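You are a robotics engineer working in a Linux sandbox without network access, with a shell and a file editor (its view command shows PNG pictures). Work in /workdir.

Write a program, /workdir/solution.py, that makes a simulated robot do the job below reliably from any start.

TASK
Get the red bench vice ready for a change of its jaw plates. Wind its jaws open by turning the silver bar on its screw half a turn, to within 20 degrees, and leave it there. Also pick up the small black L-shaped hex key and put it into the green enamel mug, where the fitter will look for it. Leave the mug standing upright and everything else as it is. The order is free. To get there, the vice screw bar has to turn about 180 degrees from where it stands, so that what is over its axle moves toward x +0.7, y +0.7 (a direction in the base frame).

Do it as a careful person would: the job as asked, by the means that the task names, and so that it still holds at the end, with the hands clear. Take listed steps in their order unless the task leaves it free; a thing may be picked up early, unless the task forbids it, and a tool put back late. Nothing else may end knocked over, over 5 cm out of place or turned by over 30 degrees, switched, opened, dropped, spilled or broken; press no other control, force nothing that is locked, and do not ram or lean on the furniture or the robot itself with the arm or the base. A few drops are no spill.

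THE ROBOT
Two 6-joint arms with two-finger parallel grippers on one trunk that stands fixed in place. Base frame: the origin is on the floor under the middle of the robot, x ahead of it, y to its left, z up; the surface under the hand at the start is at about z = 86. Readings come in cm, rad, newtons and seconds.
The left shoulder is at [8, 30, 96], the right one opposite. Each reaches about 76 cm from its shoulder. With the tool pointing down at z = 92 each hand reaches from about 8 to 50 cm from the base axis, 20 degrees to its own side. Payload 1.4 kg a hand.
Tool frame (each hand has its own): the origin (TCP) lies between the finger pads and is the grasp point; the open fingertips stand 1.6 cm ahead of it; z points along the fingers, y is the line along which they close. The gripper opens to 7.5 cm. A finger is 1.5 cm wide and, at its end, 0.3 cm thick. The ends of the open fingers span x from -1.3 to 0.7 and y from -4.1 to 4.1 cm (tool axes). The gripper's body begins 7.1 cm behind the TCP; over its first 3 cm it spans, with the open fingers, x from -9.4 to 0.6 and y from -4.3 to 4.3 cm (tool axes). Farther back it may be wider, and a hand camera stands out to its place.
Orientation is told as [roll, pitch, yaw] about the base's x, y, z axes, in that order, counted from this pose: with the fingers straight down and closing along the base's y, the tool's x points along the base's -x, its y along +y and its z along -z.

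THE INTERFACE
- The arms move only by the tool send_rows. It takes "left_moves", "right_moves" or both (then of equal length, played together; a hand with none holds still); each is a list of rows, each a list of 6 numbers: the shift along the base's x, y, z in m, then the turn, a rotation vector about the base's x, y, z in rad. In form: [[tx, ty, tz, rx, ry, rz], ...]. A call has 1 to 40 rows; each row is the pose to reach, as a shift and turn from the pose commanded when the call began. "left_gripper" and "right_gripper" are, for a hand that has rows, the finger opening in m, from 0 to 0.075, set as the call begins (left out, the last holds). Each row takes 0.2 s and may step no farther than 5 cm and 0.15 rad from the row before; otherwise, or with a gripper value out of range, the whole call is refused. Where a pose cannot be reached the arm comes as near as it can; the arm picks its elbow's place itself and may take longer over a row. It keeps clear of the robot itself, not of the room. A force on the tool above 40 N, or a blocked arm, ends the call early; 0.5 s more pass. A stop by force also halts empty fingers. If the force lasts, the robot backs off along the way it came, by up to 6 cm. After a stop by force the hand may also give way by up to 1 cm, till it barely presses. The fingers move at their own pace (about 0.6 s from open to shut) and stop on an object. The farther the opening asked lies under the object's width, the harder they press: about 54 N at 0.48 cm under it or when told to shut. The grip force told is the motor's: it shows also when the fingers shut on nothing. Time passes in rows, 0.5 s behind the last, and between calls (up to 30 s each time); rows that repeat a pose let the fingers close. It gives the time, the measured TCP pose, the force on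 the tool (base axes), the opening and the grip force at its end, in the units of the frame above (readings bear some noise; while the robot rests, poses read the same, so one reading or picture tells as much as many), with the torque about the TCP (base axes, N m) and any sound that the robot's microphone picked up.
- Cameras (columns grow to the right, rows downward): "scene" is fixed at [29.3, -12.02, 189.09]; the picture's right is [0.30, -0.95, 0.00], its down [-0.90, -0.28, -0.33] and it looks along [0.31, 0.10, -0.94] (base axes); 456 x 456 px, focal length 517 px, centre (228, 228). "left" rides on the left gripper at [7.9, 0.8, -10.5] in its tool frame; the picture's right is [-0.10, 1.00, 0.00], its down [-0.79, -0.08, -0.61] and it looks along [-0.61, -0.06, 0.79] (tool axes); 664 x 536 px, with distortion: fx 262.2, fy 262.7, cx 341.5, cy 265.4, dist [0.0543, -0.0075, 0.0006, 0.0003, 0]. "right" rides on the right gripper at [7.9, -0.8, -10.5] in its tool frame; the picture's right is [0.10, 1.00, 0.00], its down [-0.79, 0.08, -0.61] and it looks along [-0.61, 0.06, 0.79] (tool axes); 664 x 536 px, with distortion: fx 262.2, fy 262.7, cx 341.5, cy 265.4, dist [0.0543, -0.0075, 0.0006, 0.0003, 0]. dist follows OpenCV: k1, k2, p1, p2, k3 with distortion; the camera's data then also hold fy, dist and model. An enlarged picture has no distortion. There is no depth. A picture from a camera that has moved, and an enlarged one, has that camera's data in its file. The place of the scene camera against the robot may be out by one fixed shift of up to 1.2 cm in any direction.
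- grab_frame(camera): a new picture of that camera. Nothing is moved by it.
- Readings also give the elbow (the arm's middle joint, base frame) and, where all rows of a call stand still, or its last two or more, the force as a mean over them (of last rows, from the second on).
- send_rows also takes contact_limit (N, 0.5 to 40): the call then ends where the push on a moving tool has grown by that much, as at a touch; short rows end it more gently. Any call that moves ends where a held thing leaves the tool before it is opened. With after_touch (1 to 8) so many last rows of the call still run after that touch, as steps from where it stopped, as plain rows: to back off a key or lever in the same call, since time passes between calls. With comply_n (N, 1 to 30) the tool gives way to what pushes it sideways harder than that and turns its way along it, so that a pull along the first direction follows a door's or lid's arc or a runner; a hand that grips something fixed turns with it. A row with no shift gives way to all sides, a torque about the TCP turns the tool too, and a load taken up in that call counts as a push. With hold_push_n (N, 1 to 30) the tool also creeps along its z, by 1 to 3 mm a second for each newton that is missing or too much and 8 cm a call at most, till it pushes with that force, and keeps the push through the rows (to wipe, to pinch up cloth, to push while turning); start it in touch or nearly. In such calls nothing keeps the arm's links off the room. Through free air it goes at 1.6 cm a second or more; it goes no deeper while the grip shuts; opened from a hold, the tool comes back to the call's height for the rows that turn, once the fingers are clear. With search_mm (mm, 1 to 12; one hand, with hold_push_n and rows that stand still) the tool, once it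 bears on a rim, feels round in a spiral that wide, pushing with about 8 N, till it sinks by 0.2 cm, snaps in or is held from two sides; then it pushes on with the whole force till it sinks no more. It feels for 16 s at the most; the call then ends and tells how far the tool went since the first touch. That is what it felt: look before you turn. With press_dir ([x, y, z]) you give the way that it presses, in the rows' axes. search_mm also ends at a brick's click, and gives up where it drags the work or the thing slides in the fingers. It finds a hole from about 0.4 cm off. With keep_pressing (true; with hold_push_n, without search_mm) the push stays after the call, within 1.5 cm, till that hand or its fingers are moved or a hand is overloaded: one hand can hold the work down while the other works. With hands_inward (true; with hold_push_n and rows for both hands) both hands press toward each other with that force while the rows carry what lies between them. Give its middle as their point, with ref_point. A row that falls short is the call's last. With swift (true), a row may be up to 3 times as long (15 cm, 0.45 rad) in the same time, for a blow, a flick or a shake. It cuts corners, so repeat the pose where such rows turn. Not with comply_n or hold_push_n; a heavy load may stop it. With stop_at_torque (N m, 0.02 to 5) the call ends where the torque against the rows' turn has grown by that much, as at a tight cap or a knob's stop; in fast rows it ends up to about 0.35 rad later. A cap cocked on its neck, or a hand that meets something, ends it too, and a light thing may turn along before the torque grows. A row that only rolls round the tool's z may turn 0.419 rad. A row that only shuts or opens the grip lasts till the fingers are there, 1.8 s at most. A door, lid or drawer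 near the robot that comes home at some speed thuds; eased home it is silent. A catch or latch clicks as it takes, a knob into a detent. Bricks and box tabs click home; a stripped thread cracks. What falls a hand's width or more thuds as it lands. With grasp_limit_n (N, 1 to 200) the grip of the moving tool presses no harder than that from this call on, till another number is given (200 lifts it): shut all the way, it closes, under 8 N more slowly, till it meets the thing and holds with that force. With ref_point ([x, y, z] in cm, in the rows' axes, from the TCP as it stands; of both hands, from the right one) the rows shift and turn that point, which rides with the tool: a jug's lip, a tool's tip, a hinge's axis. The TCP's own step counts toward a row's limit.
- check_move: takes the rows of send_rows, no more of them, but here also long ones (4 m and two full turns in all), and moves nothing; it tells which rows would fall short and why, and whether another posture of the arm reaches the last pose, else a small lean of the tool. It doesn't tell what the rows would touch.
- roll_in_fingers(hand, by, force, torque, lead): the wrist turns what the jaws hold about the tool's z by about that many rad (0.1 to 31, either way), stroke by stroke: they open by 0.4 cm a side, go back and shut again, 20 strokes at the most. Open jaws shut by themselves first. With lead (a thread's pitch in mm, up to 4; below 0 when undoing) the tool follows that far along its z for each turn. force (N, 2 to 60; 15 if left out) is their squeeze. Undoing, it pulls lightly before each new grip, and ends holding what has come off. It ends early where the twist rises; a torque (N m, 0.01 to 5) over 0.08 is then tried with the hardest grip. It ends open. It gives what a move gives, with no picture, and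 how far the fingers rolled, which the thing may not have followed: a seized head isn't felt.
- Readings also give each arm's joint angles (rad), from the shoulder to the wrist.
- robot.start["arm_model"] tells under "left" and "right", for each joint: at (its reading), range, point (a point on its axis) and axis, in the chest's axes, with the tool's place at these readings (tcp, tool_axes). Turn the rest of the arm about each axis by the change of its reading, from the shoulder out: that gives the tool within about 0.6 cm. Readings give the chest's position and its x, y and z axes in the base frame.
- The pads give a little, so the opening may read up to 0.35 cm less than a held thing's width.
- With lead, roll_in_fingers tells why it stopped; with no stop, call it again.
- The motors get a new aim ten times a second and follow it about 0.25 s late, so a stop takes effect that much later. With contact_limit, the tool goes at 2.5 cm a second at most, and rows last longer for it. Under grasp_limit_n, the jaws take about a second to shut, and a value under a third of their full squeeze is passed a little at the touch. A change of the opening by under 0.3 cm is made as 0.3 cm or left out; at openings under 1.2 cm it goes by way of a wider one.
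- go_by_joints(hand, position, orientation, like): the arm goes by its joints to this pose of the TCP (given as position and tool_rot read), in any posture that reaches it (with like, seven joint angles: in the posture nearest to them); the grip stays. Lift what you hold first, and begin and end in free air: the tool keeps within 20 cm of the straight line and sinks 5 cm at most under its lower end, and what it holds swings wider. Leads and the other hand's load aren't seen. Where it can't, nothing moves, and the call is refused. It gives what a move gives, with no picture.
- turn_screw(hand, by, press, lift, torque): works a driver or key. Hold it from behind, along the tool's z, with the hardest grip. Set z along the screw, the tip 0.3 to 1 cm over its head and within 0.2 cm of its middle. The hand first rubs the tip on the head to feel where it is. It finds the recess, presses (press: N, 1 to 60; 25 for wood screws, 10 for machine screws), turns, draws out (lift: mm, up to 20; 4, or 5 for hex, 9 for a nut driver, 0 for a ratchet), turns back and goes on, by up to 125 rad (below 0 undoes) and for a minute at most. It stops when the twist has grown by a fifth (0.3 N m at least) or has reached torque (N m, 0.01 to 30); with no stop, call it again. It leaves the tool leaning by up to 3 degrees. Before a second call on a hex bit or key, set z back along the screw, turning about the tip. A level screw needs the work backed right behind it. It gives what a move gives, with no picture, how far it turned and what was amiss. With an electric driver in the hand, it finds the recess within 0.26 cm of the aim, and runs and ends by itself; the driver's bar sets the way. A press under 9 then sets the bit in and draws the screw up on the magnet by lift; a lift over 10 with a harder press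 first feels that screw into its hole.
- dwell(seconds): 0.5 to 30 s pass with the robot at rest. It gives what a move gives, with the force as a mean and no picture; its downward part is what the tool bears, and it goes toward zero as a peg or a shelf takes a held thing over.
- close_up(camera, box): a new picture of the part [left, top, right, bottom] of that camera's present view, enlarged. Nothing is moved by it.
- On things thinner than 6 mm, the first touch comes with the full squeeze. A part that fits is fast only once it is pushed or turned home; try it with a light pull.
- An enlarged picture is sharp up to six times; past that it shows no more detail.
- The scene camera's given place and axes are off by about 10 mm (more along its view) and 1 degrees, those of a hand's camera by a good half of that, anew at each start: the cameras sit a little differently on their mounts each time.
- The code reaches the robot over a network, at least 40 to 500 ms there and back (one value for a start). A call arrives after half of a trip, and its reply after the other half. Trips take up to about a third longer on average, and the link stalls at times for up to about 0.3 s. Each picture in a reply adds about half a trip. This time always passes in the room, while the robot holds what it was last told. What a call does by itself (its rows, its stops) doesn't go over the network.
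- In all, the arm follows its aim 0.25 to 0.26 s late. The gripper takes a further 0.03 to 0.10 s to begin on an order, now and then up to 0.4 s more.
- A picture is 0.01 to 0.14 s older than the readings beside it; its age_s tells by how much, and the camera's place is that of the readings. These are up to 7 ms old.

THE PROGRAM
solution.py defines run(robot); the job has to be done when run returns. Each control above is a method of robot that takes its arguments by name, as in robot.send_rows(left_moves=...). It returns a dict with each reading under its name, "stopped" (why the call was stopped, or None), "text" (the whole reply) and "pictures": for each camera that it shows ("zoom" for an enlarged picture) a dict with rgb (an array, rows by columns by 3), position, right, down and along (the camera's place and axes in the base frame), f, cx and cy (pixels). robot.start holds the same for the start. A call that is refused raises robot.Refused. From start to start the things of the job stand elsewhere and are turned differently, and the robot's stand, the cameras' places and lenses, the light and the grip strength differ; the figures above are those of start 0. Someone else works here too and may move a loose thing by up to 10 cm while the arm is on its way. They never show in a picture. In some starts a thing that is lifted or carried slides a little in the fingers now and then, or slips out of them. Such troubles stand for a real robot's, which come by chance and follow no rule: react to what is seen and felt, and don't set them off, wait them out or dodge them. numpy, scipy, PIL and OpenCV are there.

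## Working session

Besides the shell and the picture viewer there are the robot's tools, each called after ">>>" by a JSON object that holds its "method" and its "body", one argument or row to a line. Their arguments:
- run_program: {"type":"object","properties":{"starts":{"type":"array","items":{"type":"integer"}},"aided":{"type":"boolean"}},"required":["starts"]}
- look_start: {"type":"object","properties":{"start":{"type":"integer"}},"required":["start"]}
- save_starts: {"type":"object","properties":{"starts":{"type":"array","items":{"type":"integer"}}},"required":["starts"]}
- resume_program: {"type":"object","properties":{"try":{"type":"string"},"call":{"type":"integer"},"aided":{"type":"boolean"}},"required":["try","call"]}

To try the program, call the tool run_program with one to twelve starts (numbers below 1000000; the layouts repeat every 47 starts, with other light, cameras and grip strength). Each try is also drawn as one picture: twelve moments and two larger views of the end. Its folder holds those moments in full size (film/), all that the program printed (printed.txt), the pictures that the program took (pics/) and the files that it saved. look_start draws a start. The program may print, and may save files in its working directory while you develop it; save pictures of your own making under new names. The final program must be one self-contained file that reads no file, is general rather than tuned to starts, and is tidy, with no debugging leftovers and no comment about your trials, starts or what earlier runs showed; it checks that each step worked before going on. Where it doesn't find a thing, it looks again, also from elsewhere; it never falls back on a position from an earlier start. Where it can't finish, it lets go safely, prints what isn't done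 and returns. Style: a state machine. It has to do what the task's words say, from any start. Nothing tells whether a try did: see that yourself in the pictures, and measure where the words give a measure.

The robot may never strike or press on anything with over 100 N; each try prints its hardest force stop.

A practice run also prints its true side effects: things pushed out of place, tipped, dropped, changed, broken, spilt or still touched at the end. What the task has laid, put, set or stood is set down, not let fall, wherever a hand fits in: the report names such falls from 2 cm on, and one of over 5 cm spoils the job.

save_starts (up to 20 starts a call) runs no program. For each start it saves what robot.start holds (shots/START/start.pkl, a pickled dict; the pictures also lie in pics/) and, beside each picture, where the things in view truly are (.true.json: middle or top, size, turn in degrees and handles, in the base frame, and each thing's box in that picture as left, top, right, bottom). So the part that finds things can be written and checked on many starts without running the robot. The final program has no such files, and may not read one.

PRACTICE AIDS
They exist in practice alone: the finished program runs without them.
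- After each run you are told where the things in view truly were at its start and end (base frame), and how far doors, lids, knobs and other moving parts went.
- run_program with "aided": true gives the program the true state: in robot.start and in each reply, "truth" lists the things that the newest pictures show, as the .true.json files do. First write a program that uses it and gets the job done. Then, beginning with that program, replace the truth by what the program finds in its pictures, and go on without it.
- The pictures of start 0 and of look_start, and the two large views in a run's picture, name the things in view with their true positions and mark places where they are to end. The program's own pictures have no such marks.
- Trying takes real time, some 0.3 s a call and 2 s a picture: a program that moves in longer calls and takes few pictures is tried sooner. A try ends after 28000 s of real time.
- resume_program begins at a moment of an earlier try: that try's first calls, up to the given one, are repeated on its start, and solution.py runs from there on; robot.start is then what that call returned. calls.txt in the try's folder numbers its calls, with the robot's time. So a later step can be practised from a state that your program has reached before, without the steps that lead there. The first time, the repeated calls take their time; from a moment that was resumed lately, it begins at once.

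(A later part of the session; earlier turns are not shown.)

```bash
cd /workdir && cat src/c_world.py src/d_barplan.py src/e_keyplan.py
```

```text
# ------------------------------------------------------------------ the things

BENCH_Z = 86.0
# The vice's frame: origin in the middle of the bar, x along the screw into the bench, z up.
BAR_HEIGHT, BAR_HALF, BAR_RADIUS, HUB_RADIUS = 4.6, 8.3, 0.5, 1.45
BENCH_EDGE = 6.1
VICE_BOXES = [((5.0, -7.2, 3.5), (10.3, 7.2, 7.4)), ((3.4, -4.0, -4.6), (11.4, 4.0, 7.4)),
              ((2.4, -4.0, -4.6), (11.4, 4.0, 5.0)), ((1.6, -4.0, -4.6), (19.3, 4.0, 2.7)),
              ((6.6, -8.6, -4.6), (19.3, 8.6, -2.6))]
MUG_OUTER, MUG_INNER, MUG_HEIGHT, MUG_FLOOR, MUG_HANDLE = 4.35, 4.0, 8.0, 0.4, 7.5
DISC_RADIUS, DISC_HEIGHT = 2.8, 1.4
# The key's frame: origin in its corner, the long leg along -x, the short leg along +y.
KEY_LONG, KEY_SHORT, KEY_RADIUS, KEY_BEND = 9.2, 3.35, 0.27, 0.8
KEY_MIDDLE = np.array([-KEY_LONG / 2, 0.0, 0.0])
ROBOT_PLATE = ((-12.0, -38.0, 0.0), (13.0, 38.0, 92.5))


def box_distance(points, low, high):
    low, high = np.array(low), np.array(high)
    d = np.abs(points - (low + high) / 2) - (high - low) / 2
    return np.linalg.norm(np.maximum(d, 0), axis=-1) + np.minimum(d.max(-1), 0)


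def post_distance(points, centre, radius, top, inner=None):
    """Distance to an upright cylinder, or to a tube if its inner radius is given."""
    r = np.linalg.norm(points[..., :2] - centre[:2], axis=-1)
    side = r - radius if inner is None else np.maximum(r - radius, inner - r)
    above = points[..., 2] - top
    return np.hypot(np.maximum(side, 0), np.maximum(above, 0)) + np.minimum(np.maximum(side, above), 0)


@dataclass
class World:
    """Where the things are believed to be."""
    vice: Pose = None
    mug: np.ndarray = None                        # the middle of its foot
    handle: float = None                          # the direction of the mug's handle
    disc: np.ndarray = None                       # the middle of the top of the disc under the key
    key: Pose = None
    clutter: list = field(default_factory=list)   # the poses and half sizes of boxes round other things
    other_arm: tuple = None

    def shift(self, by):
        self.vice, self.key = (pose and pose.shifted(by) for pose in (self.vice, self.key))
        self.mug, self.disc = (None if point is None else point + by for point in (self.mug, self.disc))
        self.clutter = [(pose.shifted(by), half) for pose, half in self.clutter]

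    def support_distance(self, points):
        """Distance from the points to the bench or the disc."""
        d = box_distance(self.vice.local(points), (BENCH_EDGE, -200, -90), (90, 200, -BAR_HEIGHT))
        if self.disc is not None:
            d = np.minimum(d, post_distance(points, self.disc, DISC_RADIUS, self.disc[2]))
        return d

    def distance(self, points, bar=True, supports=True):
        """Distance from the points to the nearest thing; the supports are the bench and the disc."""
        d = [box_distance(points, *ROBOT_PLATE)]
        if self.vice is None:
            d.append(points[..., 2] - BENCH_Z - BAR_HEIGHT - 7.4)
        else:
            local = self.vice.local(points)
            d += [box_distance(local, *box) for box in VICE_BOXES]
            if bar:
                d.append(np.hypot(np.maximum(np.abs(local[..., 0]) - 1.0, 0),
                                  np.maximum(np.hypot(local[..., 1], local[..., 2]) - BAR_HALF, 0)))
            if supports:
                d.append(self.support_distance(points))
        if self.mug is not None:
            top = self.mug[2] + MUG_HEIGHT
            d.append(post_distance(points, self.mug, MUG_OUTER, top, MUG_INNER))
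            if self.handle is None:
                d.append(post_distance(points, self.mug, MUG_HANDLE, top - 0.8, MUG_OUTER))
            else:
                d.append(post_distance(points, self.mug + turn(2, self.handle)[:, 0] * 6.0, 1.6, top - 0.8))
        d += [box_distance(pose.local(points), -half, half) for pose, half in self.clutter]
        if self.other_arm is not None:
            d += [np.linalg.norm(points - c, axis=-1) - r - 2 for c, r in zip(*self.other_arm)]
        return np.min(d, axis=0)

    def clearance(self, hand, q, opening, fingers=True, load=None, **which):
        """The room about the arm, and about the points of a load, given in the tool's frame."""
        centres, radii = arm_balls(hand, q, opening, fingers)
        room = (self.distance(centres, **which) - radii).min(-1)
        if load is not None:
            room = np.minimum(room, self.distance(forward(hand, q)[0].apply(load), **which).min(-1) - KEY_RADIUS)
        return room


def plan_transfer(world, hand, start, goal, opening, load=None, margin=3.5):
    """A path of joint angles between two postures, arched up at the shoulder as far as needed."""
    t = np.linspace(0, 1, 41)[:, None]
    best, best_score = None, -np.inf
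    for late in (0.0, 0.2):
        blend = np.clip((t - late) / (1 - 2 * late), 0, 1)
        arch = np.minimum(np.minimum(t, 1 - t) / (late or 0.3), 1)
        for lift in (0.0, 0.08, 0.16, 0.25, 0.35, 0.5, 0.7):
            qs = start + (goal - start) * blend
            qs[:, 1:2] = np.maximum(qs[:, 1:2] - lift * arch, JOINT_LOW[1] + 0.3)
            room = world.clearance(hand, qs, opening, load=load)
            wanted = np.minimum(margin, np.minimum(room[0] + 15 * t[:, 0], room[-1] + 15 * (1 - t[:, 0])))
            score = min((room - wanted).min(), 0) - lift - late
            if score > best_score:
                best, best_score, tightest = qs, score, room.min() - min(room[0], room[-1], 1.0)
    if tightest < -0.3:
        raise Trouble("no free way for the %s arm" % hand)
    return best


def plan_view(world, screen, camera, hand, goal, points, opening, margin, load=None):
    """The tool's pose nearest to the goal in which its camera sees the points from above, past what screens them.

    The camera is a view in the tool's frame.
    """
    out = unit((goal.p - ARM_AXIS[hand]) * (1, 1, 0))
    across = np.cross(UP, out)
    back, up, aside, angle, kind = grid([-4, 0, 2, 4, 7, 10, 14, 19], [0, 2, 4, 7, 10, 14, 19], [-8, -4, 0, 4, 8],
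                                        rad(np.arange(-45, 46, 15)), [0, 1])
    shift = np.outer(-back, out) + np.outer(up, UP) + np.outer(aside, across)
    tool = Pose(goal.p + shift, spin(np.where(kind[:, None], across, goal.R[:, 1]) * angle[:, None]) @ goal.R)
    q, slack = inverse(hand, tool)
    eye = (tool @ camera.pose).p
    hidden = 1 - camera.shows(camera.project(tool.inverse().apply(points))).mean(-1)
    rise = np.arcsin(unit(eye - points.mean(0))[:, 2])
    cost = np.linalg.norm(shift, axis=1) + 14 * np.abs(angle) + 60 * hidden + 50 * np.maximum(rad(28) - rise, 0)
    ok = np.flatnonzero(slack > 0.05)
    ok = ok[np.argsort(cost[ok])[:1200]]
    room = world.clearance(hand, q[ok], opening, load=load)
    cost = cost[ok] + 12 * np.maximum(margin - room, 0)
    if screen is not None:
        rays = points + (eye[ok, None] - points) * np.array([0.1, 0.2, 0.35, 0.5, 0.7])[:, None, None, None]
        cost += 60 * (screen.distance(rays, bar=False, supports=False).min(0) < 0).mean(-1)
    if len(ok) == 0 or room[cost.argmin()] < margin / 2:
        raise Trouble("the %s hand has no place to look from" % hand)
    return tool[ok[cost.argmin()]]


# ------------------------------------------------------------------ planning for the bar

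PUSH_RADIUS, PUSH_DEPTH, PUSH_GAP, STAND_OFF = 6.2, 1.7, 1.8, -4.0


def bar_direction(angle):
    """Where an arm of the bar points in the vice's frame: 0 is right as seen from the front, opening counts up."""
    angle = np.asarray(angle, float)
    return np.stack([0 * angle, -np.cos(angle), np.sin(angle)], -1)


def pushing_poses(vice, R, angles, gap=0.0, depth=PUSH_DEPTH):
    """Tool poses in which the straight edge of the shut fingers trails an arm of the bar by the gap.

    The fingertips reach through the plane in which the bar turns by the depth.
    """
    along, ahead = bar_direction(angles) @ vice.R.T, bar_direction(np.asarray(angles) + np.pi / 2) @ vice.R.T
    normal = unit(np.cross(R[:, 2], along))
    offset = (BAR_RADIUS + 0.55 * np.abs(normal @ R[:, 1])) / np.abs((normal * ahead).sum(-1)) + gap
    edge = vice.p + PUSH_RADIUS * along - offset[..., None] * ahead
    p = edge - R @ np.array([TIP_HALF, 0, TIP_Z - depth / (R[:, 2] @ vice.R[:, 0])])
    return Pose(p, np.broadcast_to(R, p.shape + (3,)))


@dataclass
class Stroke:
    """One push on an arm of the bar, with the tool's orientation kept."""
    hand: str
    R: np.ndarray
    first: float
    last: float
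    cost: float


def strokes_between(world, first, last):
    """The reachable ways to push an arm of the bar from one angle to another."""
    angles = np.linspace(first, last + rad(8), 8)
    lead = world.vice.R @ bar_direction((first + last) / 2 + np.pi / 2)
    for yaw, pitch in zip(*grid(rad(np.arange(-40, 41, 10)), rad(np.arange(0, 41, 10)))):
        z = (turn(2, world.vice.yaw + yaw) @ turn(1, pitch))[:, 0]
        y = unit(np.cross(z, lead))
        R = np.stack([np.cross(y, z), y, z], -1)
        for hand in HANDS:
            q, slack = inverse(hand, pushing_poses(world.vice, R, angles))
            q_out, slack_out = inverse(hand, pushing_poses(world.vice, R, angles[[0, -2]], PUSH_GAP, STAND_OFF))
            slack = min(slack.min(), slack_out.min())
            if slack < 0.03:
                continue
            centres, radii = arm_balls(hand, q, 0.0, fingers=False)
            off_bar = np.linalg.norm(np.cross(world.vice.local(centres), bar_direction(angles)[:, None]), axis=-1)
            room = min((off_bar - radii).min() - HUB_RADIUS,
                       world.clearance(hand, np.vstack([q, q_out]), 0.0, bar=False).min() + 1.5)
            if room > 1.0:
                folded = max(q_out[:, 2].max() - 2.4, 0)
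                cost = abs(yaw) + abs(pitch - rad(15)) + 3 * max(0.3 - slack, 0) + folded + 0.3 * max(2 - room, 0)
                yield Stroke(hand, R, first, last, cost)


def plan_stroke(world, angle, target, hand=None):
    """The best next push toward the target, with the given hand if that does about as well."""
    rest = target - angle
    for length in (rest if rest < rad(115) else rad(75), min(rest, rad(45))):
        strokes = [stroke for first in (angle, angle + np.pi) for stroke in strokes_between(world, first, first + length)]
        if strokes:
            return min(strokes, key=lambda stroke: stroke.cost - 0.4 * (stroke.hand == hand))
    raise Trouble("the bar is out of reach")


# ------------------------------------------------------------------ planning for the key

KEY_POINTS = np.array([(-x, 0, 0) for x in np.linspace(KEY_LONG, 0.6, 7)]
                      + [(0, y, 0) for y in np.linspace(0.6, KEY_SHORT, 3)])
# Where the key may be gripped: the point, the leg's direction there, and what that costs.
GRIPS = [((-8.1, 0, 0), (1, 0, 0), 0.0), ((-6.5, 0, 0), (1, 0, 0), 0.0), ((-4.6, 0, 0), (1, 0, 0), 0.0),
         ((-3.2, 0, 0), (1, 0, 0), 0.5), ((-1.9, 0, 0), (1, 0, 0), 1.0), ((0, 2.1, 0), (0, -1, 0), 2.0)]
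GRIP_OPENING, FULL_BITE, RELEASE_OPENING = 2.2, 0.8, 1.6


@dataclass
class Grasp:
    hand: str
    tool: Pose
    opening: float
    held: Pose      # the key in the tool's frame, once the fingers have shut
    pinch: Pose     # the gripped point in the tool's frame, with x along the leg and y across the fingers
    bite: float     # how far the fingertips reach past the key's axis
    cost: float

    @property
    def away(self):
        """The way from which the fingers come."""
        return 3 * UP - 2 * self.tool.R[:, 2]


def tip_corners(opening):
    return np.array([(x, side * (opening / 2 + y), TIP_Z - back) for side in (-1, 1)
                     for back, y in ((0, 0), (0, TIP_THICK), (2, 0.5)) for x in (TIP_HALF, -TIP_HALF - FINGER_SLANT * back)])


def grasps_at(world, key, grip, opening, hands):
    """The reachable ways to take the key at one of its grips, with the fingers closing across the leg."""
    point, leg = key.p + key.R @ grip[0], key.R @ grip[1]
    tilt, lean, side = grid(rad(np.arange(-60, 61, 10)), rad(np.arange(-67.5, 68, 7.5)), [-1, 1])
    level = unit(np.cross(UP, leg))
    y = np.outer(np.cos(tilt), level) + np.outer(np.sin(tilt), np.cross(leg, level))
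    down = np.cross(y, leg)
    z = np.cos(lean)[:, None] * down + np.outer(np.sin(lean), leg)
    y = y * side[:, None]
    R = np.stack([np.cross(y, z), y, z], -1)
    tips = Pose(point - TIP_Z * z - down * (TIP_HALF * np.abs(np.sin(lean)))[:, None], R)
    corners, bite = np.vstack([tip_corners(opening), tip_corners(0.5)]), np.zeros(len(R))
    for depth in np.arange(0.05, FULL_BITE + 0.01, 0.05):
        free = world.support_distance(tips.shifted(down * depth).apply(corners)).min(-1) > -0.01
        bite = np.where(free & (bite > depth - 0.06), depth, bite)
    tool, fingers = tips.shifted(down * bite[:, None]), finger_balls(opening)
    for hand in hands:
        q, slack = inverse(hand, tool)
        slack = np.minimum(slack, inverse(hand, tool.shifted(3 * UP - 2 * z))[1])
        ok = np.flatnonzero((slack > 0.05) & (bite > 0.17))
        room = (world.distance(tool[ok].apply(fingers[:, :3]), supports=False) - fingers[:, 3]).min(-1) + 0.7
        room = np.minimum(room, world.clearance(hand, q[ok], opening, fingers=False))
        cost = (grip[2] + 2 * np.abs(tilt[ok]) + 0.5 * np.abs(lean[ok]) + 2 * (FULL_BITE - bite[ok])
                + 5 * np.maximum(0.2 - slack[ok], 0) + 0.7 * np.maximum(2.5 - room, 0))
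        for i, price in zip(ok[room > 1.0], cost[room > 1.0]):
            back = tool[i].inverse()
            pinch = back @ Pose(point, np.stack([leg, y[i], np.cross(leg, y[i])], -1))
            yield Grasp(hand, tool[i], opening, back @ key, pinch, bite[i], price)


def grasps_of(world, hands):
    """The ways to take the key, the surest first. Fingers that close askew swing it round into line."""
    grasps = []
    for grip, skew in product(GRIPS, rad([0, 15, -15, 30, -30, 45, -45])):
        point = world.key.p + world.key.R @ grip[0]
        key = Pose(point, turn(2, skew)) @ world.key.shifted(-point)
        if skew == 0 or world.distance(key.apply(KEY_POINTS) + 0.5 * UP).min() > 0.4:
            price = grip[2] + 2.5 * abs(skew)
            grasps += grasps_at(world, key, (*grip[:2], price), GRIP_OPENING + 2.0 * np.tan(abs(skew)), hands)
    return sorted(grasps, key=lambda grasp: grasp.cost)


@dataclass
class Placing:
    tool: Pose
    lift: float     # how far the key's lowest point stays over the mug's floor
    cost: float

    @property
    def above(self):
        """The tool's pose in which the key hangs clear over the rim."""
        return self.tool.shifted(UP * (MUG_HEIGHT + 1.5 - self.lift))


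def plan_placing(world, hand, held):
    """How the held key is set deepest and safest into the mug, if at all."""
    toward = world.mug - ARM_AXIS[hand]
    pitch, swing, roll = grid(rad(np.arange(80, 181, 5)), rad(np.arange(-45, 46, 15)), rad(np.arange(-110, 111, 10)))
    R = turn(2, np.arctan2(toward[1], toward[0])) @ turn(1, pitch) @ turn(0, swing) @ turn(2, roll)
    R = R[np.abs((R @ held.R[:, 0])[:, 2]) > np.cos(rad(55))]
    points = held.apply(KEY_POINTS) @ np.swapaxes(R, 1, 2)
    height = points[..., 2] - points[..., 2].min(1, keepdims=True)
    best = None
    for lift in np.arange(0.4, 5.0, 0.5):
        if best is not None and best.cost < lift:
            break
        inside = (height + lift + MUG_FLOOR + KEY_RADIUS < MUG_HEIGHT + 0.5)[..., None]
        middle = (np.where(inside, points, np.inf).min(1) + np.where(inside, points, -np.inf).max(1)) / 2
        play = MUG_INNER - KEY_RADIUS - (np.linalg.norm((points - middle[:, None])[..., :2], axis=-1) * inside[..., 0]).max(1)
        middle[:, 2] = points[..., 2].min(1) - lift - MUG_FLOOR - KEY_RADIUS
        tool = Pose(world.mug - middle, R)
        q, slack = inverse(hand, tool)
        slack = np.minimum(slack, inverse(hand, Placing(tool, lift, 0.0).above)[1])
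        ok = np.flatnonzero((slack > 0.04) & (play > 0.6))
        room = np.minimum(world.clearance(hand, q[ok], RELEASE_OPENING, fingers=False) - 0.7,
                          world.clearance(hand, q[ok], RELEASE_OPENING))
        cost = (lift + 1.5 * np.maximum(2.0 - play[ok], 0) + 5 * np.maximum(0.15 - slack[ok], 0)
                + 2 * np.maximum(1.2 - room, 0))[room > 0.2]
        if len(cost) and (best is None or cost.min() < best.cost):
            best = Placing(tool[ok[room > 0.2][cost.argmin()]], lift, cost.min())
    return best


def plan_pick(world, hands=HANDS):
    """The best grasp from which the key can go straight into the mug, if there is one."""
    best, least, known = None, np.inf, {}
    for grasp in grasps_of(world, hands):
        if grasp.cost > least:
            break
        kind = (grasp.hand, *np.round(grasp.held.local(grasp.pinch.p)), *np.round(grasp.held.R[:, 0], 1))
        if kind not in known:
            known[kind] = plan_placing(world, grasp.hand, grasp.held)
        if known[kind] is not None and grasp.cost + known[kind].cost < least:
            best, least = grasp, grasp.cost + known[kind].cost
    return best
```

```bash
cd /workdir && cat src/f_vision.py src/g_shapes.py
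```

```text
# ------------------------------------------------------------------ fitting outlines to pictures

DIRECTIONS = 24


@dataclass
class View:
    """A picture, its camera (axes: right, down, along) and where it shows the room rather than the robot."""
    rgb: np.ndarray
    pose: Pose
    focal: np.ndarray
    centre: np.ndarray
    seen: np.ndarray
    distortion: tuple = (0.0, 0.0)

    @classmethod
    def of(cls, picture):
        axes = np.stack([picture[name] for name in ("right", "down", "along")], -1).astype(float)
        rgb = np.asarray(picture["rgb"], np.float32)
        return cls(rgb, Pose(np.array(picture["position"], float), Rotation.from_matrix(axes).as_matrix()),
                   np.array([picture["f"], picture.get("fy", picture["f"])], float),
                   np.array([picture["cx"], picture["cy"]], float) - 0.5,
                   np.ones(rgb.shape[:2], np.uint8), tuple(picture.get("dist", (0.0, 0.0))[:2]))

    @property
    def size(self):
        return np.array(self.seen.shape[::-1])

    def project(self, points):
        local = self.pose.local(points)
        xy = local[..., :2] / np.maximum(local[..., 2:], 0.5)
        r2 = np.minimum((xy ** 2).sum(-1, keepdims=True), 4)
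        return xy * (1 + self.distortion[0] * r2 + self.distortion[1] * r2 ** 2) * self.focal + self.centre

    def ray(self, pixels):
        xy = (pixels - self.centre) / self.focal
        return np.concatenate([xy, np.ones_like(xy[..., :1])], -1) @ self.pose.R.T

    def at_level(self, pixels, z):
        ray = self.ray(np.asarray(pixels, float))
        return self.pose.p + ray * (z - self.pose.p[2]) / ray[..., 2:]

    def shows(self, pixels):
        x, y = np.moveaxis(np.clip(np.round(pixels), -1, self.size).astype(int) + 1, -1, 0)
        return np.pad(self.seen, 1)[y, x] > 0

    def mask(self, points):
        """The pixels within the convex hull of the points."""
        hull = cv2.convexHull(np.clip(self.project(points), -5000, 5000).astype(np.int32))
        return cv2.fillConvexPoly(np.zeros_like(self.seen), hull, 1) > 0

    def hide(self, points):
        self.seen[self.mask(points)] = 0

    def aimed(self, point, half, density, level=False):
        """The part within half cm of the point, at density px/cm, as seen straight at it or straight down."""
        along = -UP if level else unit(point - self.pose.p)
        right = unit(np.cross(self.pose.R[:, 1], along))
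        pose = Pose(self.pose.p, np.stack([right, np.cross(along, right), along], -1))
        local, side = pose.local(point), int(2 * half * density)
        view = View(None, pose, np.full(2, density * local[2]), side / 2 - density * local[:2], None)
        pixels = np.stack(np.meshgrid(np.arange(side), np.arange(side)), -1)
        source = self.project(pose.p + 50 * view.ray(pixels)).astype(np.float32)
        shrink = np.linalg.norm(source[side // 2, side // 2 + 1] - source[side // 2, side // 2])
        rgb = cv2.GaussianBlur(self.rgb, (0, 0), 0.4 * shrink) if shrink > 1.3 else self.rgb
        view.rgb = cv2.remap(rgb, source, None, cv2.INTER_LINEAR, borderMode=cv2.BORDER_REPLICATE)
        view.seen = cv2.remap(self.seen, source, None, cv2.INTER_NEAREST)
        return view


def redness(rgb):
    return np.clip(((rgb[..., 0] - rgb[..., 1:].max(-1)) / (rgb[..., 0] + 12) - 0.2) / 0.35, 0, 1)


def greenness(rgb):
    return np.clip(((rgb[..., 1] - rgb[..., ::2].max(-1)) / (rgb[..., 1] + 12) - 0.04) / 0.25, 0, 1)


def gradients(view, cue, blur):
    """Gradients (x + iy, by channel) that point out of a thing with this cue, in units of a faint edge."""
    if cue == "any":
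        image, faint = np.log(view.rgb + 12), 0.14
    elif cue == "dark":
        image, faint = np.log(view.rgb.mean(-1) + 12), 0.1
    else:
        image, faint = -(redness if cue == "red" else greenness)(view.rgb), 0.2
    image = cv2.GaussianBlur(image, (0, 0), blur).reshape(*view.seen.shape, -1)
    dy, dx = np.gradient(image, axis=(0, 1))
    return ((dx + 1j * dy) * (2.5 * np.hypot(blur, 0.8) / faint) * view.seen[..., None]).astype(np.complex64)


def agreement(gradient, normal, cue):
    """How well gradients fit an edge with the given normal (x + iy): near 1 for a clear edge, 0 by chance."""
    along = gradient * np.conj(normal)
    power = (np.abs(gradient) ** 2).mean(-1)
    twice = (along ** 2).real.mean(-1) / (power + 1)
    signed = {"any": 0.0, "dark": 0.3}.get(cue, 0.5)
    return (1 - signed) * twice + signed * along.real.mean(-1) / np.sqrt(power + 1)


@dataclass
class Shape:
    """What shows of a thing: the outline of some convex solids, and some closed curves."""
    cue: str
    solids: list
    curves: list = ()
    covers: list = ()       # solids that only hide a part of the outline
    cores: list = ()        # the axes of thin dark rods, as pairs of points
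    weight: float = 1.0

    def placed(self, pose):
        return replace(self, **{name: [pose.apply(points) for points in getattr(self, name)]
                                for name in ("solids", "curves", "covers", "cores")})

    def edges(self, view, pose, spacing):
        """Points on the edges, in the thing's frame, and the outward normals there in the picture."""
        covered = np.zeros(view.seen.shape, np.uint8)
        loops = []
        for solid in [*self.solids, *self.covers]:
            pixels = view.project(pose.apply(solid))
            hull = cv2.convexHull(pixels.astype(np.float32), returnPoints=False)[:, 0]
            cv2.fillConvexPoly(covered, (np.clip(pixels[hull], -2000, 2000) * 8).astype(np.int32), 1, shift=3)
            loops.append((solid[hull], pixels[hull], True))
        loops[len(self.solids):] = [(curve, view.project(pose.apply(curve)), False) for curve in self.curves]
        points, normals = [], []
        for corners, pixels, outline in loops:
            step = (np.roll(pixels, -1, 0) - pixels) @ (1, 1j)
            reached = np.r_[0, np.cumsum(np.abs(step))]
            marks = np.arange(spacing / 2, min(reached[-1], 600 * spacing), spacing)
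            i = np.searchsorted(reached, marks) - 1
            part = ((marks - reached[i]) / np.abs(step[i]))[:, None]
            point, normal = corners[i] * (1 - part) + np.roll(corners, -1, 0)[i] * part, -1j * step[i] / np.abs(step[i])
            outside = view.project(pose.apply(point)) + 1.8 * np.stack([normal.real, normal.imag], -1)
            keep = ~(replace(view, seen=covered).shows(outside) & outline)
            points.append(point[keep])
            normals.append(normal[keep])
        return np.vstack(points), np.concatenate(normals)


@dataclass
class Fit:
    pose: Pose
    quality: np.ndarray     # for each shape: how clearly the edges in view show
    share: np.ndarray       # for each shape: how much of it is in view
    score: float


def search(view, shapes, poses, reach, count, spacing=4.0):
    """Shifts each of the poses by up to reach px across the view; returns the best few distinct results."""
    normals = np.exp(2j * np.pi * np.arange(DIRECTIONS) / DIRECTIONS)
    margin, window, maps = reach + 30, 2 * reach + 1, {}
    for cue in {shape.cue for shape in shapes}:
        gradient = gradients(view, cue, 0.9)
        maps[cue] = [np.pad(agreement(gradient, n, cue).astype(np.float32), 2 * margin) for n in normals]
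    found = []
    for pose in poses:
        total = np.zeros((window, window), np.float32)
        for shape in shapes:
            points, normal = shape.edges(view, pose, spacing)
            pixels = np.clip(np.round(view.project(pose.apply(points))), -margin, view.size + margin - 1).astype(int)
            part = np.zeros_like(total)
            for (x, y), i in zip(pixels + 2 * margin - reach, np.round(np.angle(normal) / (2 * np.pi) * DIRECTIONS)):
                part += maps[shape.cue][int(i)][y:y + window, x:x + window]
            total += part * shape.weight / max(len(points), 1)
        middle = pose.apply(points).mean(0) if len(points) else pose.p
        for _ in range(3):
            _, value, _, (x, y) = cv2.minMaxLoc(total)
            shift = view.pose.R[:, :2] @ (np.array([x, y]) - reach) * view.pose.local(middle)[2] / view.focal[0]
            found.append((value, pose.shifted(shift), view.project(pose.apply(shapes[0].solids[0][[0, -1]]) + shift)))
            cv2.circle(total, (x, y), 4, -1.0, -1)
    best = []
    for value, pose, marks in sorted(found, key=lambda item: -item[0]):
        if len(best) < count and all(np.abs(marks - other).max() > 3 for _, other in best):
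            best.append((pose, marks))
    return [pose for pose, _ in best]


@dataclass
class Prior:
    """An expected pose, and how far the thing may be shifted along and turned about the axes of a frame."""
    pose: Pose
    frame: Pose
    spread: np.ndarray

    def offset(self, pose):
        R = pose.R @ self.pose.R.T
        shift = pose.p + R @ (self.frame.p - self.pose.p) - self.frame.p
        return np.r_[shift @ self.frame.R, spin_of(R) @ self.frame.R]

    def moved(self, offset):
        R = spin(self.frame.R @ offset[3:])
        return Pose(self.frame.p + self.frame.R @ offset[:3] + R @ (self.pose.p - self.frame.p), R @ self.pose.R)

    def samples(self, count):
        draws = np.random.default_rng(0).uniform(-1.6, 1.6, (count, 6)) * self.spread
        return [self.pose] + [self.moved(draw) for draw in draws]


def edge_profiles(view, gradient, shape, pose, offsets):
    """The shape's edge points that are in view, their normals, and the gradients along those normals."""
    points, normal = shape.edges(view, pose, 3.0)
    pixels = view.project(pose.apply(points))
    shown = view.shows(pixels)
    points, normal = points[shown], normal[shown, None]
    at = (pixels[shown] @ (1, 1j))[:, None] + normal * offsets
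    profile = np.stack([ndimage.map_coordinates(channel, [at.imag, at.real], order=1)
                        for channel in np.moveaxis(gradient, -1, 0)], -1)
    return points, normal, profile, shown.mean() if len(shown) else 0.0


def thinness(view, core):
    """How clearly a thin rod stands out from both its sides, up to 1; a middling value where it is hidden."""
    points = np.linspace(*core, 24)
    across = unit(np.cross(core[1] - core[0], points - view.pose.p))
    pixels = view.project(points + across * np.r_[-0.48, 0.48, np.linspace(-0.27, 0.27, 7)][:, None, None])
    light = np.log(ndimage.map_coordinates(view.rgb.mean(-1), np.moveaxis(pixels[..., ::-1], -1, 0), order=1) + 12)
    light = ndimage.uniform_filter1d(light, 4, axis=1)
    contrast = np.maximum(light[:2].min(0) - light[2:].min(0), light[2:].max(0) - light[:2].max(0))
    return np.where(view.shows(pixels).all(0), np.clip((contrast - 0.06) / 0.22, -0.3, 1), 0.4).mean()


def refine(view, shapes, prior, pose):
    """Draws the shapes' edges onto the nearest edges in the view."""
    gradient = {cue: gradients(view, cue, 0.8) for cue in {shape.cue for shape in shapes}}
    offset = prior.offset(pose)
    for reach in (5, 4, 3, 2.5, 2, 1.5, 1.5):
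        offsets = np.arange(-reach - 1, reach + 1.1, 0.5)
        poses = [prior.moved(offset + 1e-4 * row) for row in np.vstack([np.eye(6), np.zeros(6)])]
        A, b = np.diag(prior.spread ** -2.0), -offset / prior.spread ** 2
        for shape in shapes:
            points, normal, profile, _ = edge_profiles(view, gradient[shape.cue], shape, poses[-1], offsets)
            if len(points) == 0:
                continue
            slope = (profile * np.conj(normal[..., None])).real
            slope = np.linalg.norm(slope, axis=-1) if shape.cue == "any" else slope[..., 0]
            clear = np.maximum(agreement(profile, normal[..., None], shape.cue), 0)
            peak = (slope[:, 1:-1] >= slope[:, :-2]) & (slope[:, 1:-1] > slope[:, 2:])
            merit = (clear * np.abs(slope) ** 0.3 * np.exp(-(offsets / reach) ** 2))[:, 1:-1] * peak
            rows, i = np.arange(len(points)), merit.argmax(1) + 1
            before, top, after = slope[rows, i - 1], slope[rows, i], slope[rows, i + 1]
            miss = offsets[i] + np.clip(0.25 * (after - before) / np.maximum(2 * top - before - after, 1e-6), -0.3, 0.3)
            weight = clear[rows, i] * peak[rows, i - 1] / (1 + (2 * miss / reach) ** 2) * shape.weight * 25 / max(len(points), 40)
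            pixels = np.array([view.project(p.apply(points)) @ (1, 1j) for p in poses])
            J = ((pixels[:-1] - pixels[-1]) * np.conj(normal[:, 0])).real / 1e-4
            A += (J * weight) @ J.T
            b += J @ (weight * miss)
        offset = offset + np.linalg.solve(A, b)
    pose = prior.moved(offset)
    quality, share = np.zeros((2, len(shapes)))
    for i, shape in enumerate(shapes):
        _, normal, profile, share[i] = edge_profiles(view, gradient[shape.cue], shape, pose, np.array([-3, 3, -0.8, 0, 0.8]))
        if share[i]:
            slope = np.linalg.norm((profile * np.conj(normal[..., None])).real, axis=-1) + 1e-3
            sharp = np.clip(1.4 * (1 - slope[:, :2].min(1) / slope[:, 2:].max(1)), 0, 1)
            quality[i] = (agreement(profile[:, 2:], normal[..., None], shape.cue).max(1) * sharp).mean()
        if shape.cores:
            quality[i] = (quality[i] + np.mean([thinness(view, pose.apply(core)) for core in shape.cores])) / 2
    score = np.average(quality * np.sqrt(share), weights=[shape.weight for shape in shapes])
    return Fit(pose, quality, share, score - 0.006 * np.sum((offset / prior.spread) ** 2))


def locate(view, shapes, prior, middle, half, density, reach, guesses=50):
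    """Finds the shapes, which lie within half cm of the middle, up to reach cm from where they are expected."""
    along, poses = unit(middle - view.pose.p), []
    for pose in prior.samples(guesses):
        shift = pose.p + pose.R @ prior.pose.local(middle) - middle
        poses.append(pose.shifted(along * (shift @ along) - shift))
    starts = search(view.aimed(middle, half + reach, density), shapes, poses, int(reach * density), 6)
    fine = view.aimed(middle, half + reach, 1.8 * density)
    return max((refine(fine, shapes, prior, start) for start in starts), key=lambda fit: fit.score)


def standing(view, pose, like):
    """The pose moved along the line of sight to the height of another, and tilted like it."""
    p = view.pose.p + (pose.p - view.pose.p) * (like.p[2] - view.pose.p[2]) / (pose.p[2] - view.pose.p[2])
    return Pose(p, turn(2, pose.yaw - like.yaw) @ like.R)


def scan(view, shapes, poses, half, density, reach, count=6):
    """Finds shapes that stand like one of the poses, up to reach cm from it, the best fit first."""
    middle = np.mean([pose.apply(shapes[0].solids[0]).mean(0) for pose in poses], 0)
    starts = search(view.aimed(middle, half + reach, density, True), shapes, poses, int(reach * density), count)
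    fits = []
    for start in starts:
        fine = view.aimed(start.p, 2 * half, 1.5 * density, True)
        fit = refine(fine, shapes, Prior(start, Pose(start.p, np.eye(3)), np.r_[2, 2, 1.5, rad([1, 1, 10])]), start)
        fits.append(replace(fit, pose=standing(view, fit.pose, start)))
    return sorted(fits, key=lambda fit: -fit.score)


# ------------------------------------------------------------------ what the things look like


def ring(centre, axis, radius, count=24):
    axis = unit(np.array(axis, float))
    first = unit(np.cross(axis, (0.3, 0.5, 0.81)))
    angles = np.arange(count)[:, None] * 2 * np.pi / count
    return np.array(centre) + radius * (np.cos(angles) * first + np.sin(angles) * np.cross(axis, first))


def rod(start, end, radius, count=12):
    axis = np.subtract(end, start)
    return np.vstack([ring(start, axis, radius, count), ring(end, axis, radius, count)])


def slab(profile, half_width, chamfer=0.25):
    """A solid with the (x, z) profile between y = -half_width and +half_width, its edges broken."""
    profile = np.array(profile, float)
    inner = profile + chamfer * np.sign(profile.mean(0) - profile)
    return np.array([(x, side * y, z) for side in (-1, 1)
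                     for outline, y in ((profile, half_width - chamfer), (inner, half_width)) for x, z in outline])


VICE = Shape("red", [
    np.vstack([ring((x, y, z), UP, 1.4, 16) for x in (8.0, 17.7) for y in (-7.0, 7.0) for z in (-4.6, -3.9)]),
    slab([(1.9, -2.3), (1.9, 1.8), (3.9, 7.4), (7.0, 7.4), (7.0, -1.8), (3.0, -1.8)], 3.6),
    slab([(5.1, 4.9), (5.1, 7.4), (10.1, 7.4), (10.1, 4.9)], 6.9),
    slab([(7.5, -3.5), (7.5, 7.4), (10.6, 7.4), (13.2, 2.4), (13.2, -3.5)], 3.7),
    slab([(7.5, -3.5), (7.5, 0.5), (18.9, 0.5), (18.9, -3.5)], 4.0),
])
HUB = Shape("any", [rod((-1.3, 0, 0), (1.5, 0, 0), HUB_RADIUS, 20)], weight=0.3)
BAR = Shape("any", [solid for end in bar_direction([0, np.pi]) for solid in (
    rod(end * HUB_RADIUS, end * 7.3, BAR_RADIUS),
    np.vstack([rod(end * 7.2, end * 7.8, 0.66), ring(end * BAR_HALF, end, 0.2, 6)]))], weight=0.7)

KEY_LINE = np.array([(-KEY_LONG, 0, 0), (-KEY_BEND, 0, 0), (-0.4, 0.11, 0), (-0.11, 0.4, 0), (0, KEY_BEND, 0), (0, KEY_SHORT, 0)])
KEY = Shape("dark", [rod(a, b, KEY_RADIUS, 8) for a, b in zip(KEY_LINE, KEY_LINE[1:])],
            cores=[KEY_LINE[:2], KEY_LINE[-2:]])
KEY_PIECE = Shape("dark", [rod((-2, 0, 0), (2, 0, 0), KEY_RADIUS, 8)], cores=[np.array([(-2.0, 0, 0), (2.0, 0, 0)])])
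DISC = Shape("any", [rod((0, 0, -DISC_HEIGHT), (0, 0, -0.1), DISC_RADIUS, 32)], [ring((0, 0, 0), UP, DISC_RADIUS - 0.1, 32)])
MUG_BODY = Shape("green", [np.vstack([ring((0, 0, z), UP, r, 32) for z, r in ((0, 3.7), (0.6, 4.25), (7.7, 4.25))])],
                 covers=[ring((0, 0, MUG_HEIGHT), UP, MUG_OUTER + 0.4)], weight=0.6)
MUG_RIM = Shape("any", [], [ring((0, 0, MUG_HEIGHT - 0.1), UP, r, 32) for r in (MUG_INNER, MUG_OUTER)])

MUG_EAR = rod((4.4, 0, 4.4), (7.5, 0, 4.4), 2.6)

# Along a finger: z, and how far its inner and outer face stand off from the half opening.
FINGER_PROFILE = [(1.5, 0.0, 0.32), (-0.4, 0.05, 0.52), (-4.25, 0.35, 2.0), (-6.0, 0.4, 2.75)]
GRIPPER_BODY = np.array(list(product((0.8, -9.4), (-7.0, 0.0, 7.0), (-5.7, -9.0, -12.0))))


def finger_shape(opening, margin=0.0):
    return Shape("any", [np.array([(x, side * (opening / 2 + y), z + margin) for z, inner, outer in pair
                                   for y in (inner - margin, outer + margin)
                                   for x in (TIP_HALF, -TIP_HALF - FINGER_SLANT * (1.5 - z))])
                         for side in (-1, 1) for pair in zip(FINGER_PROFILE, FINGER_PROFILE[1:])])
```

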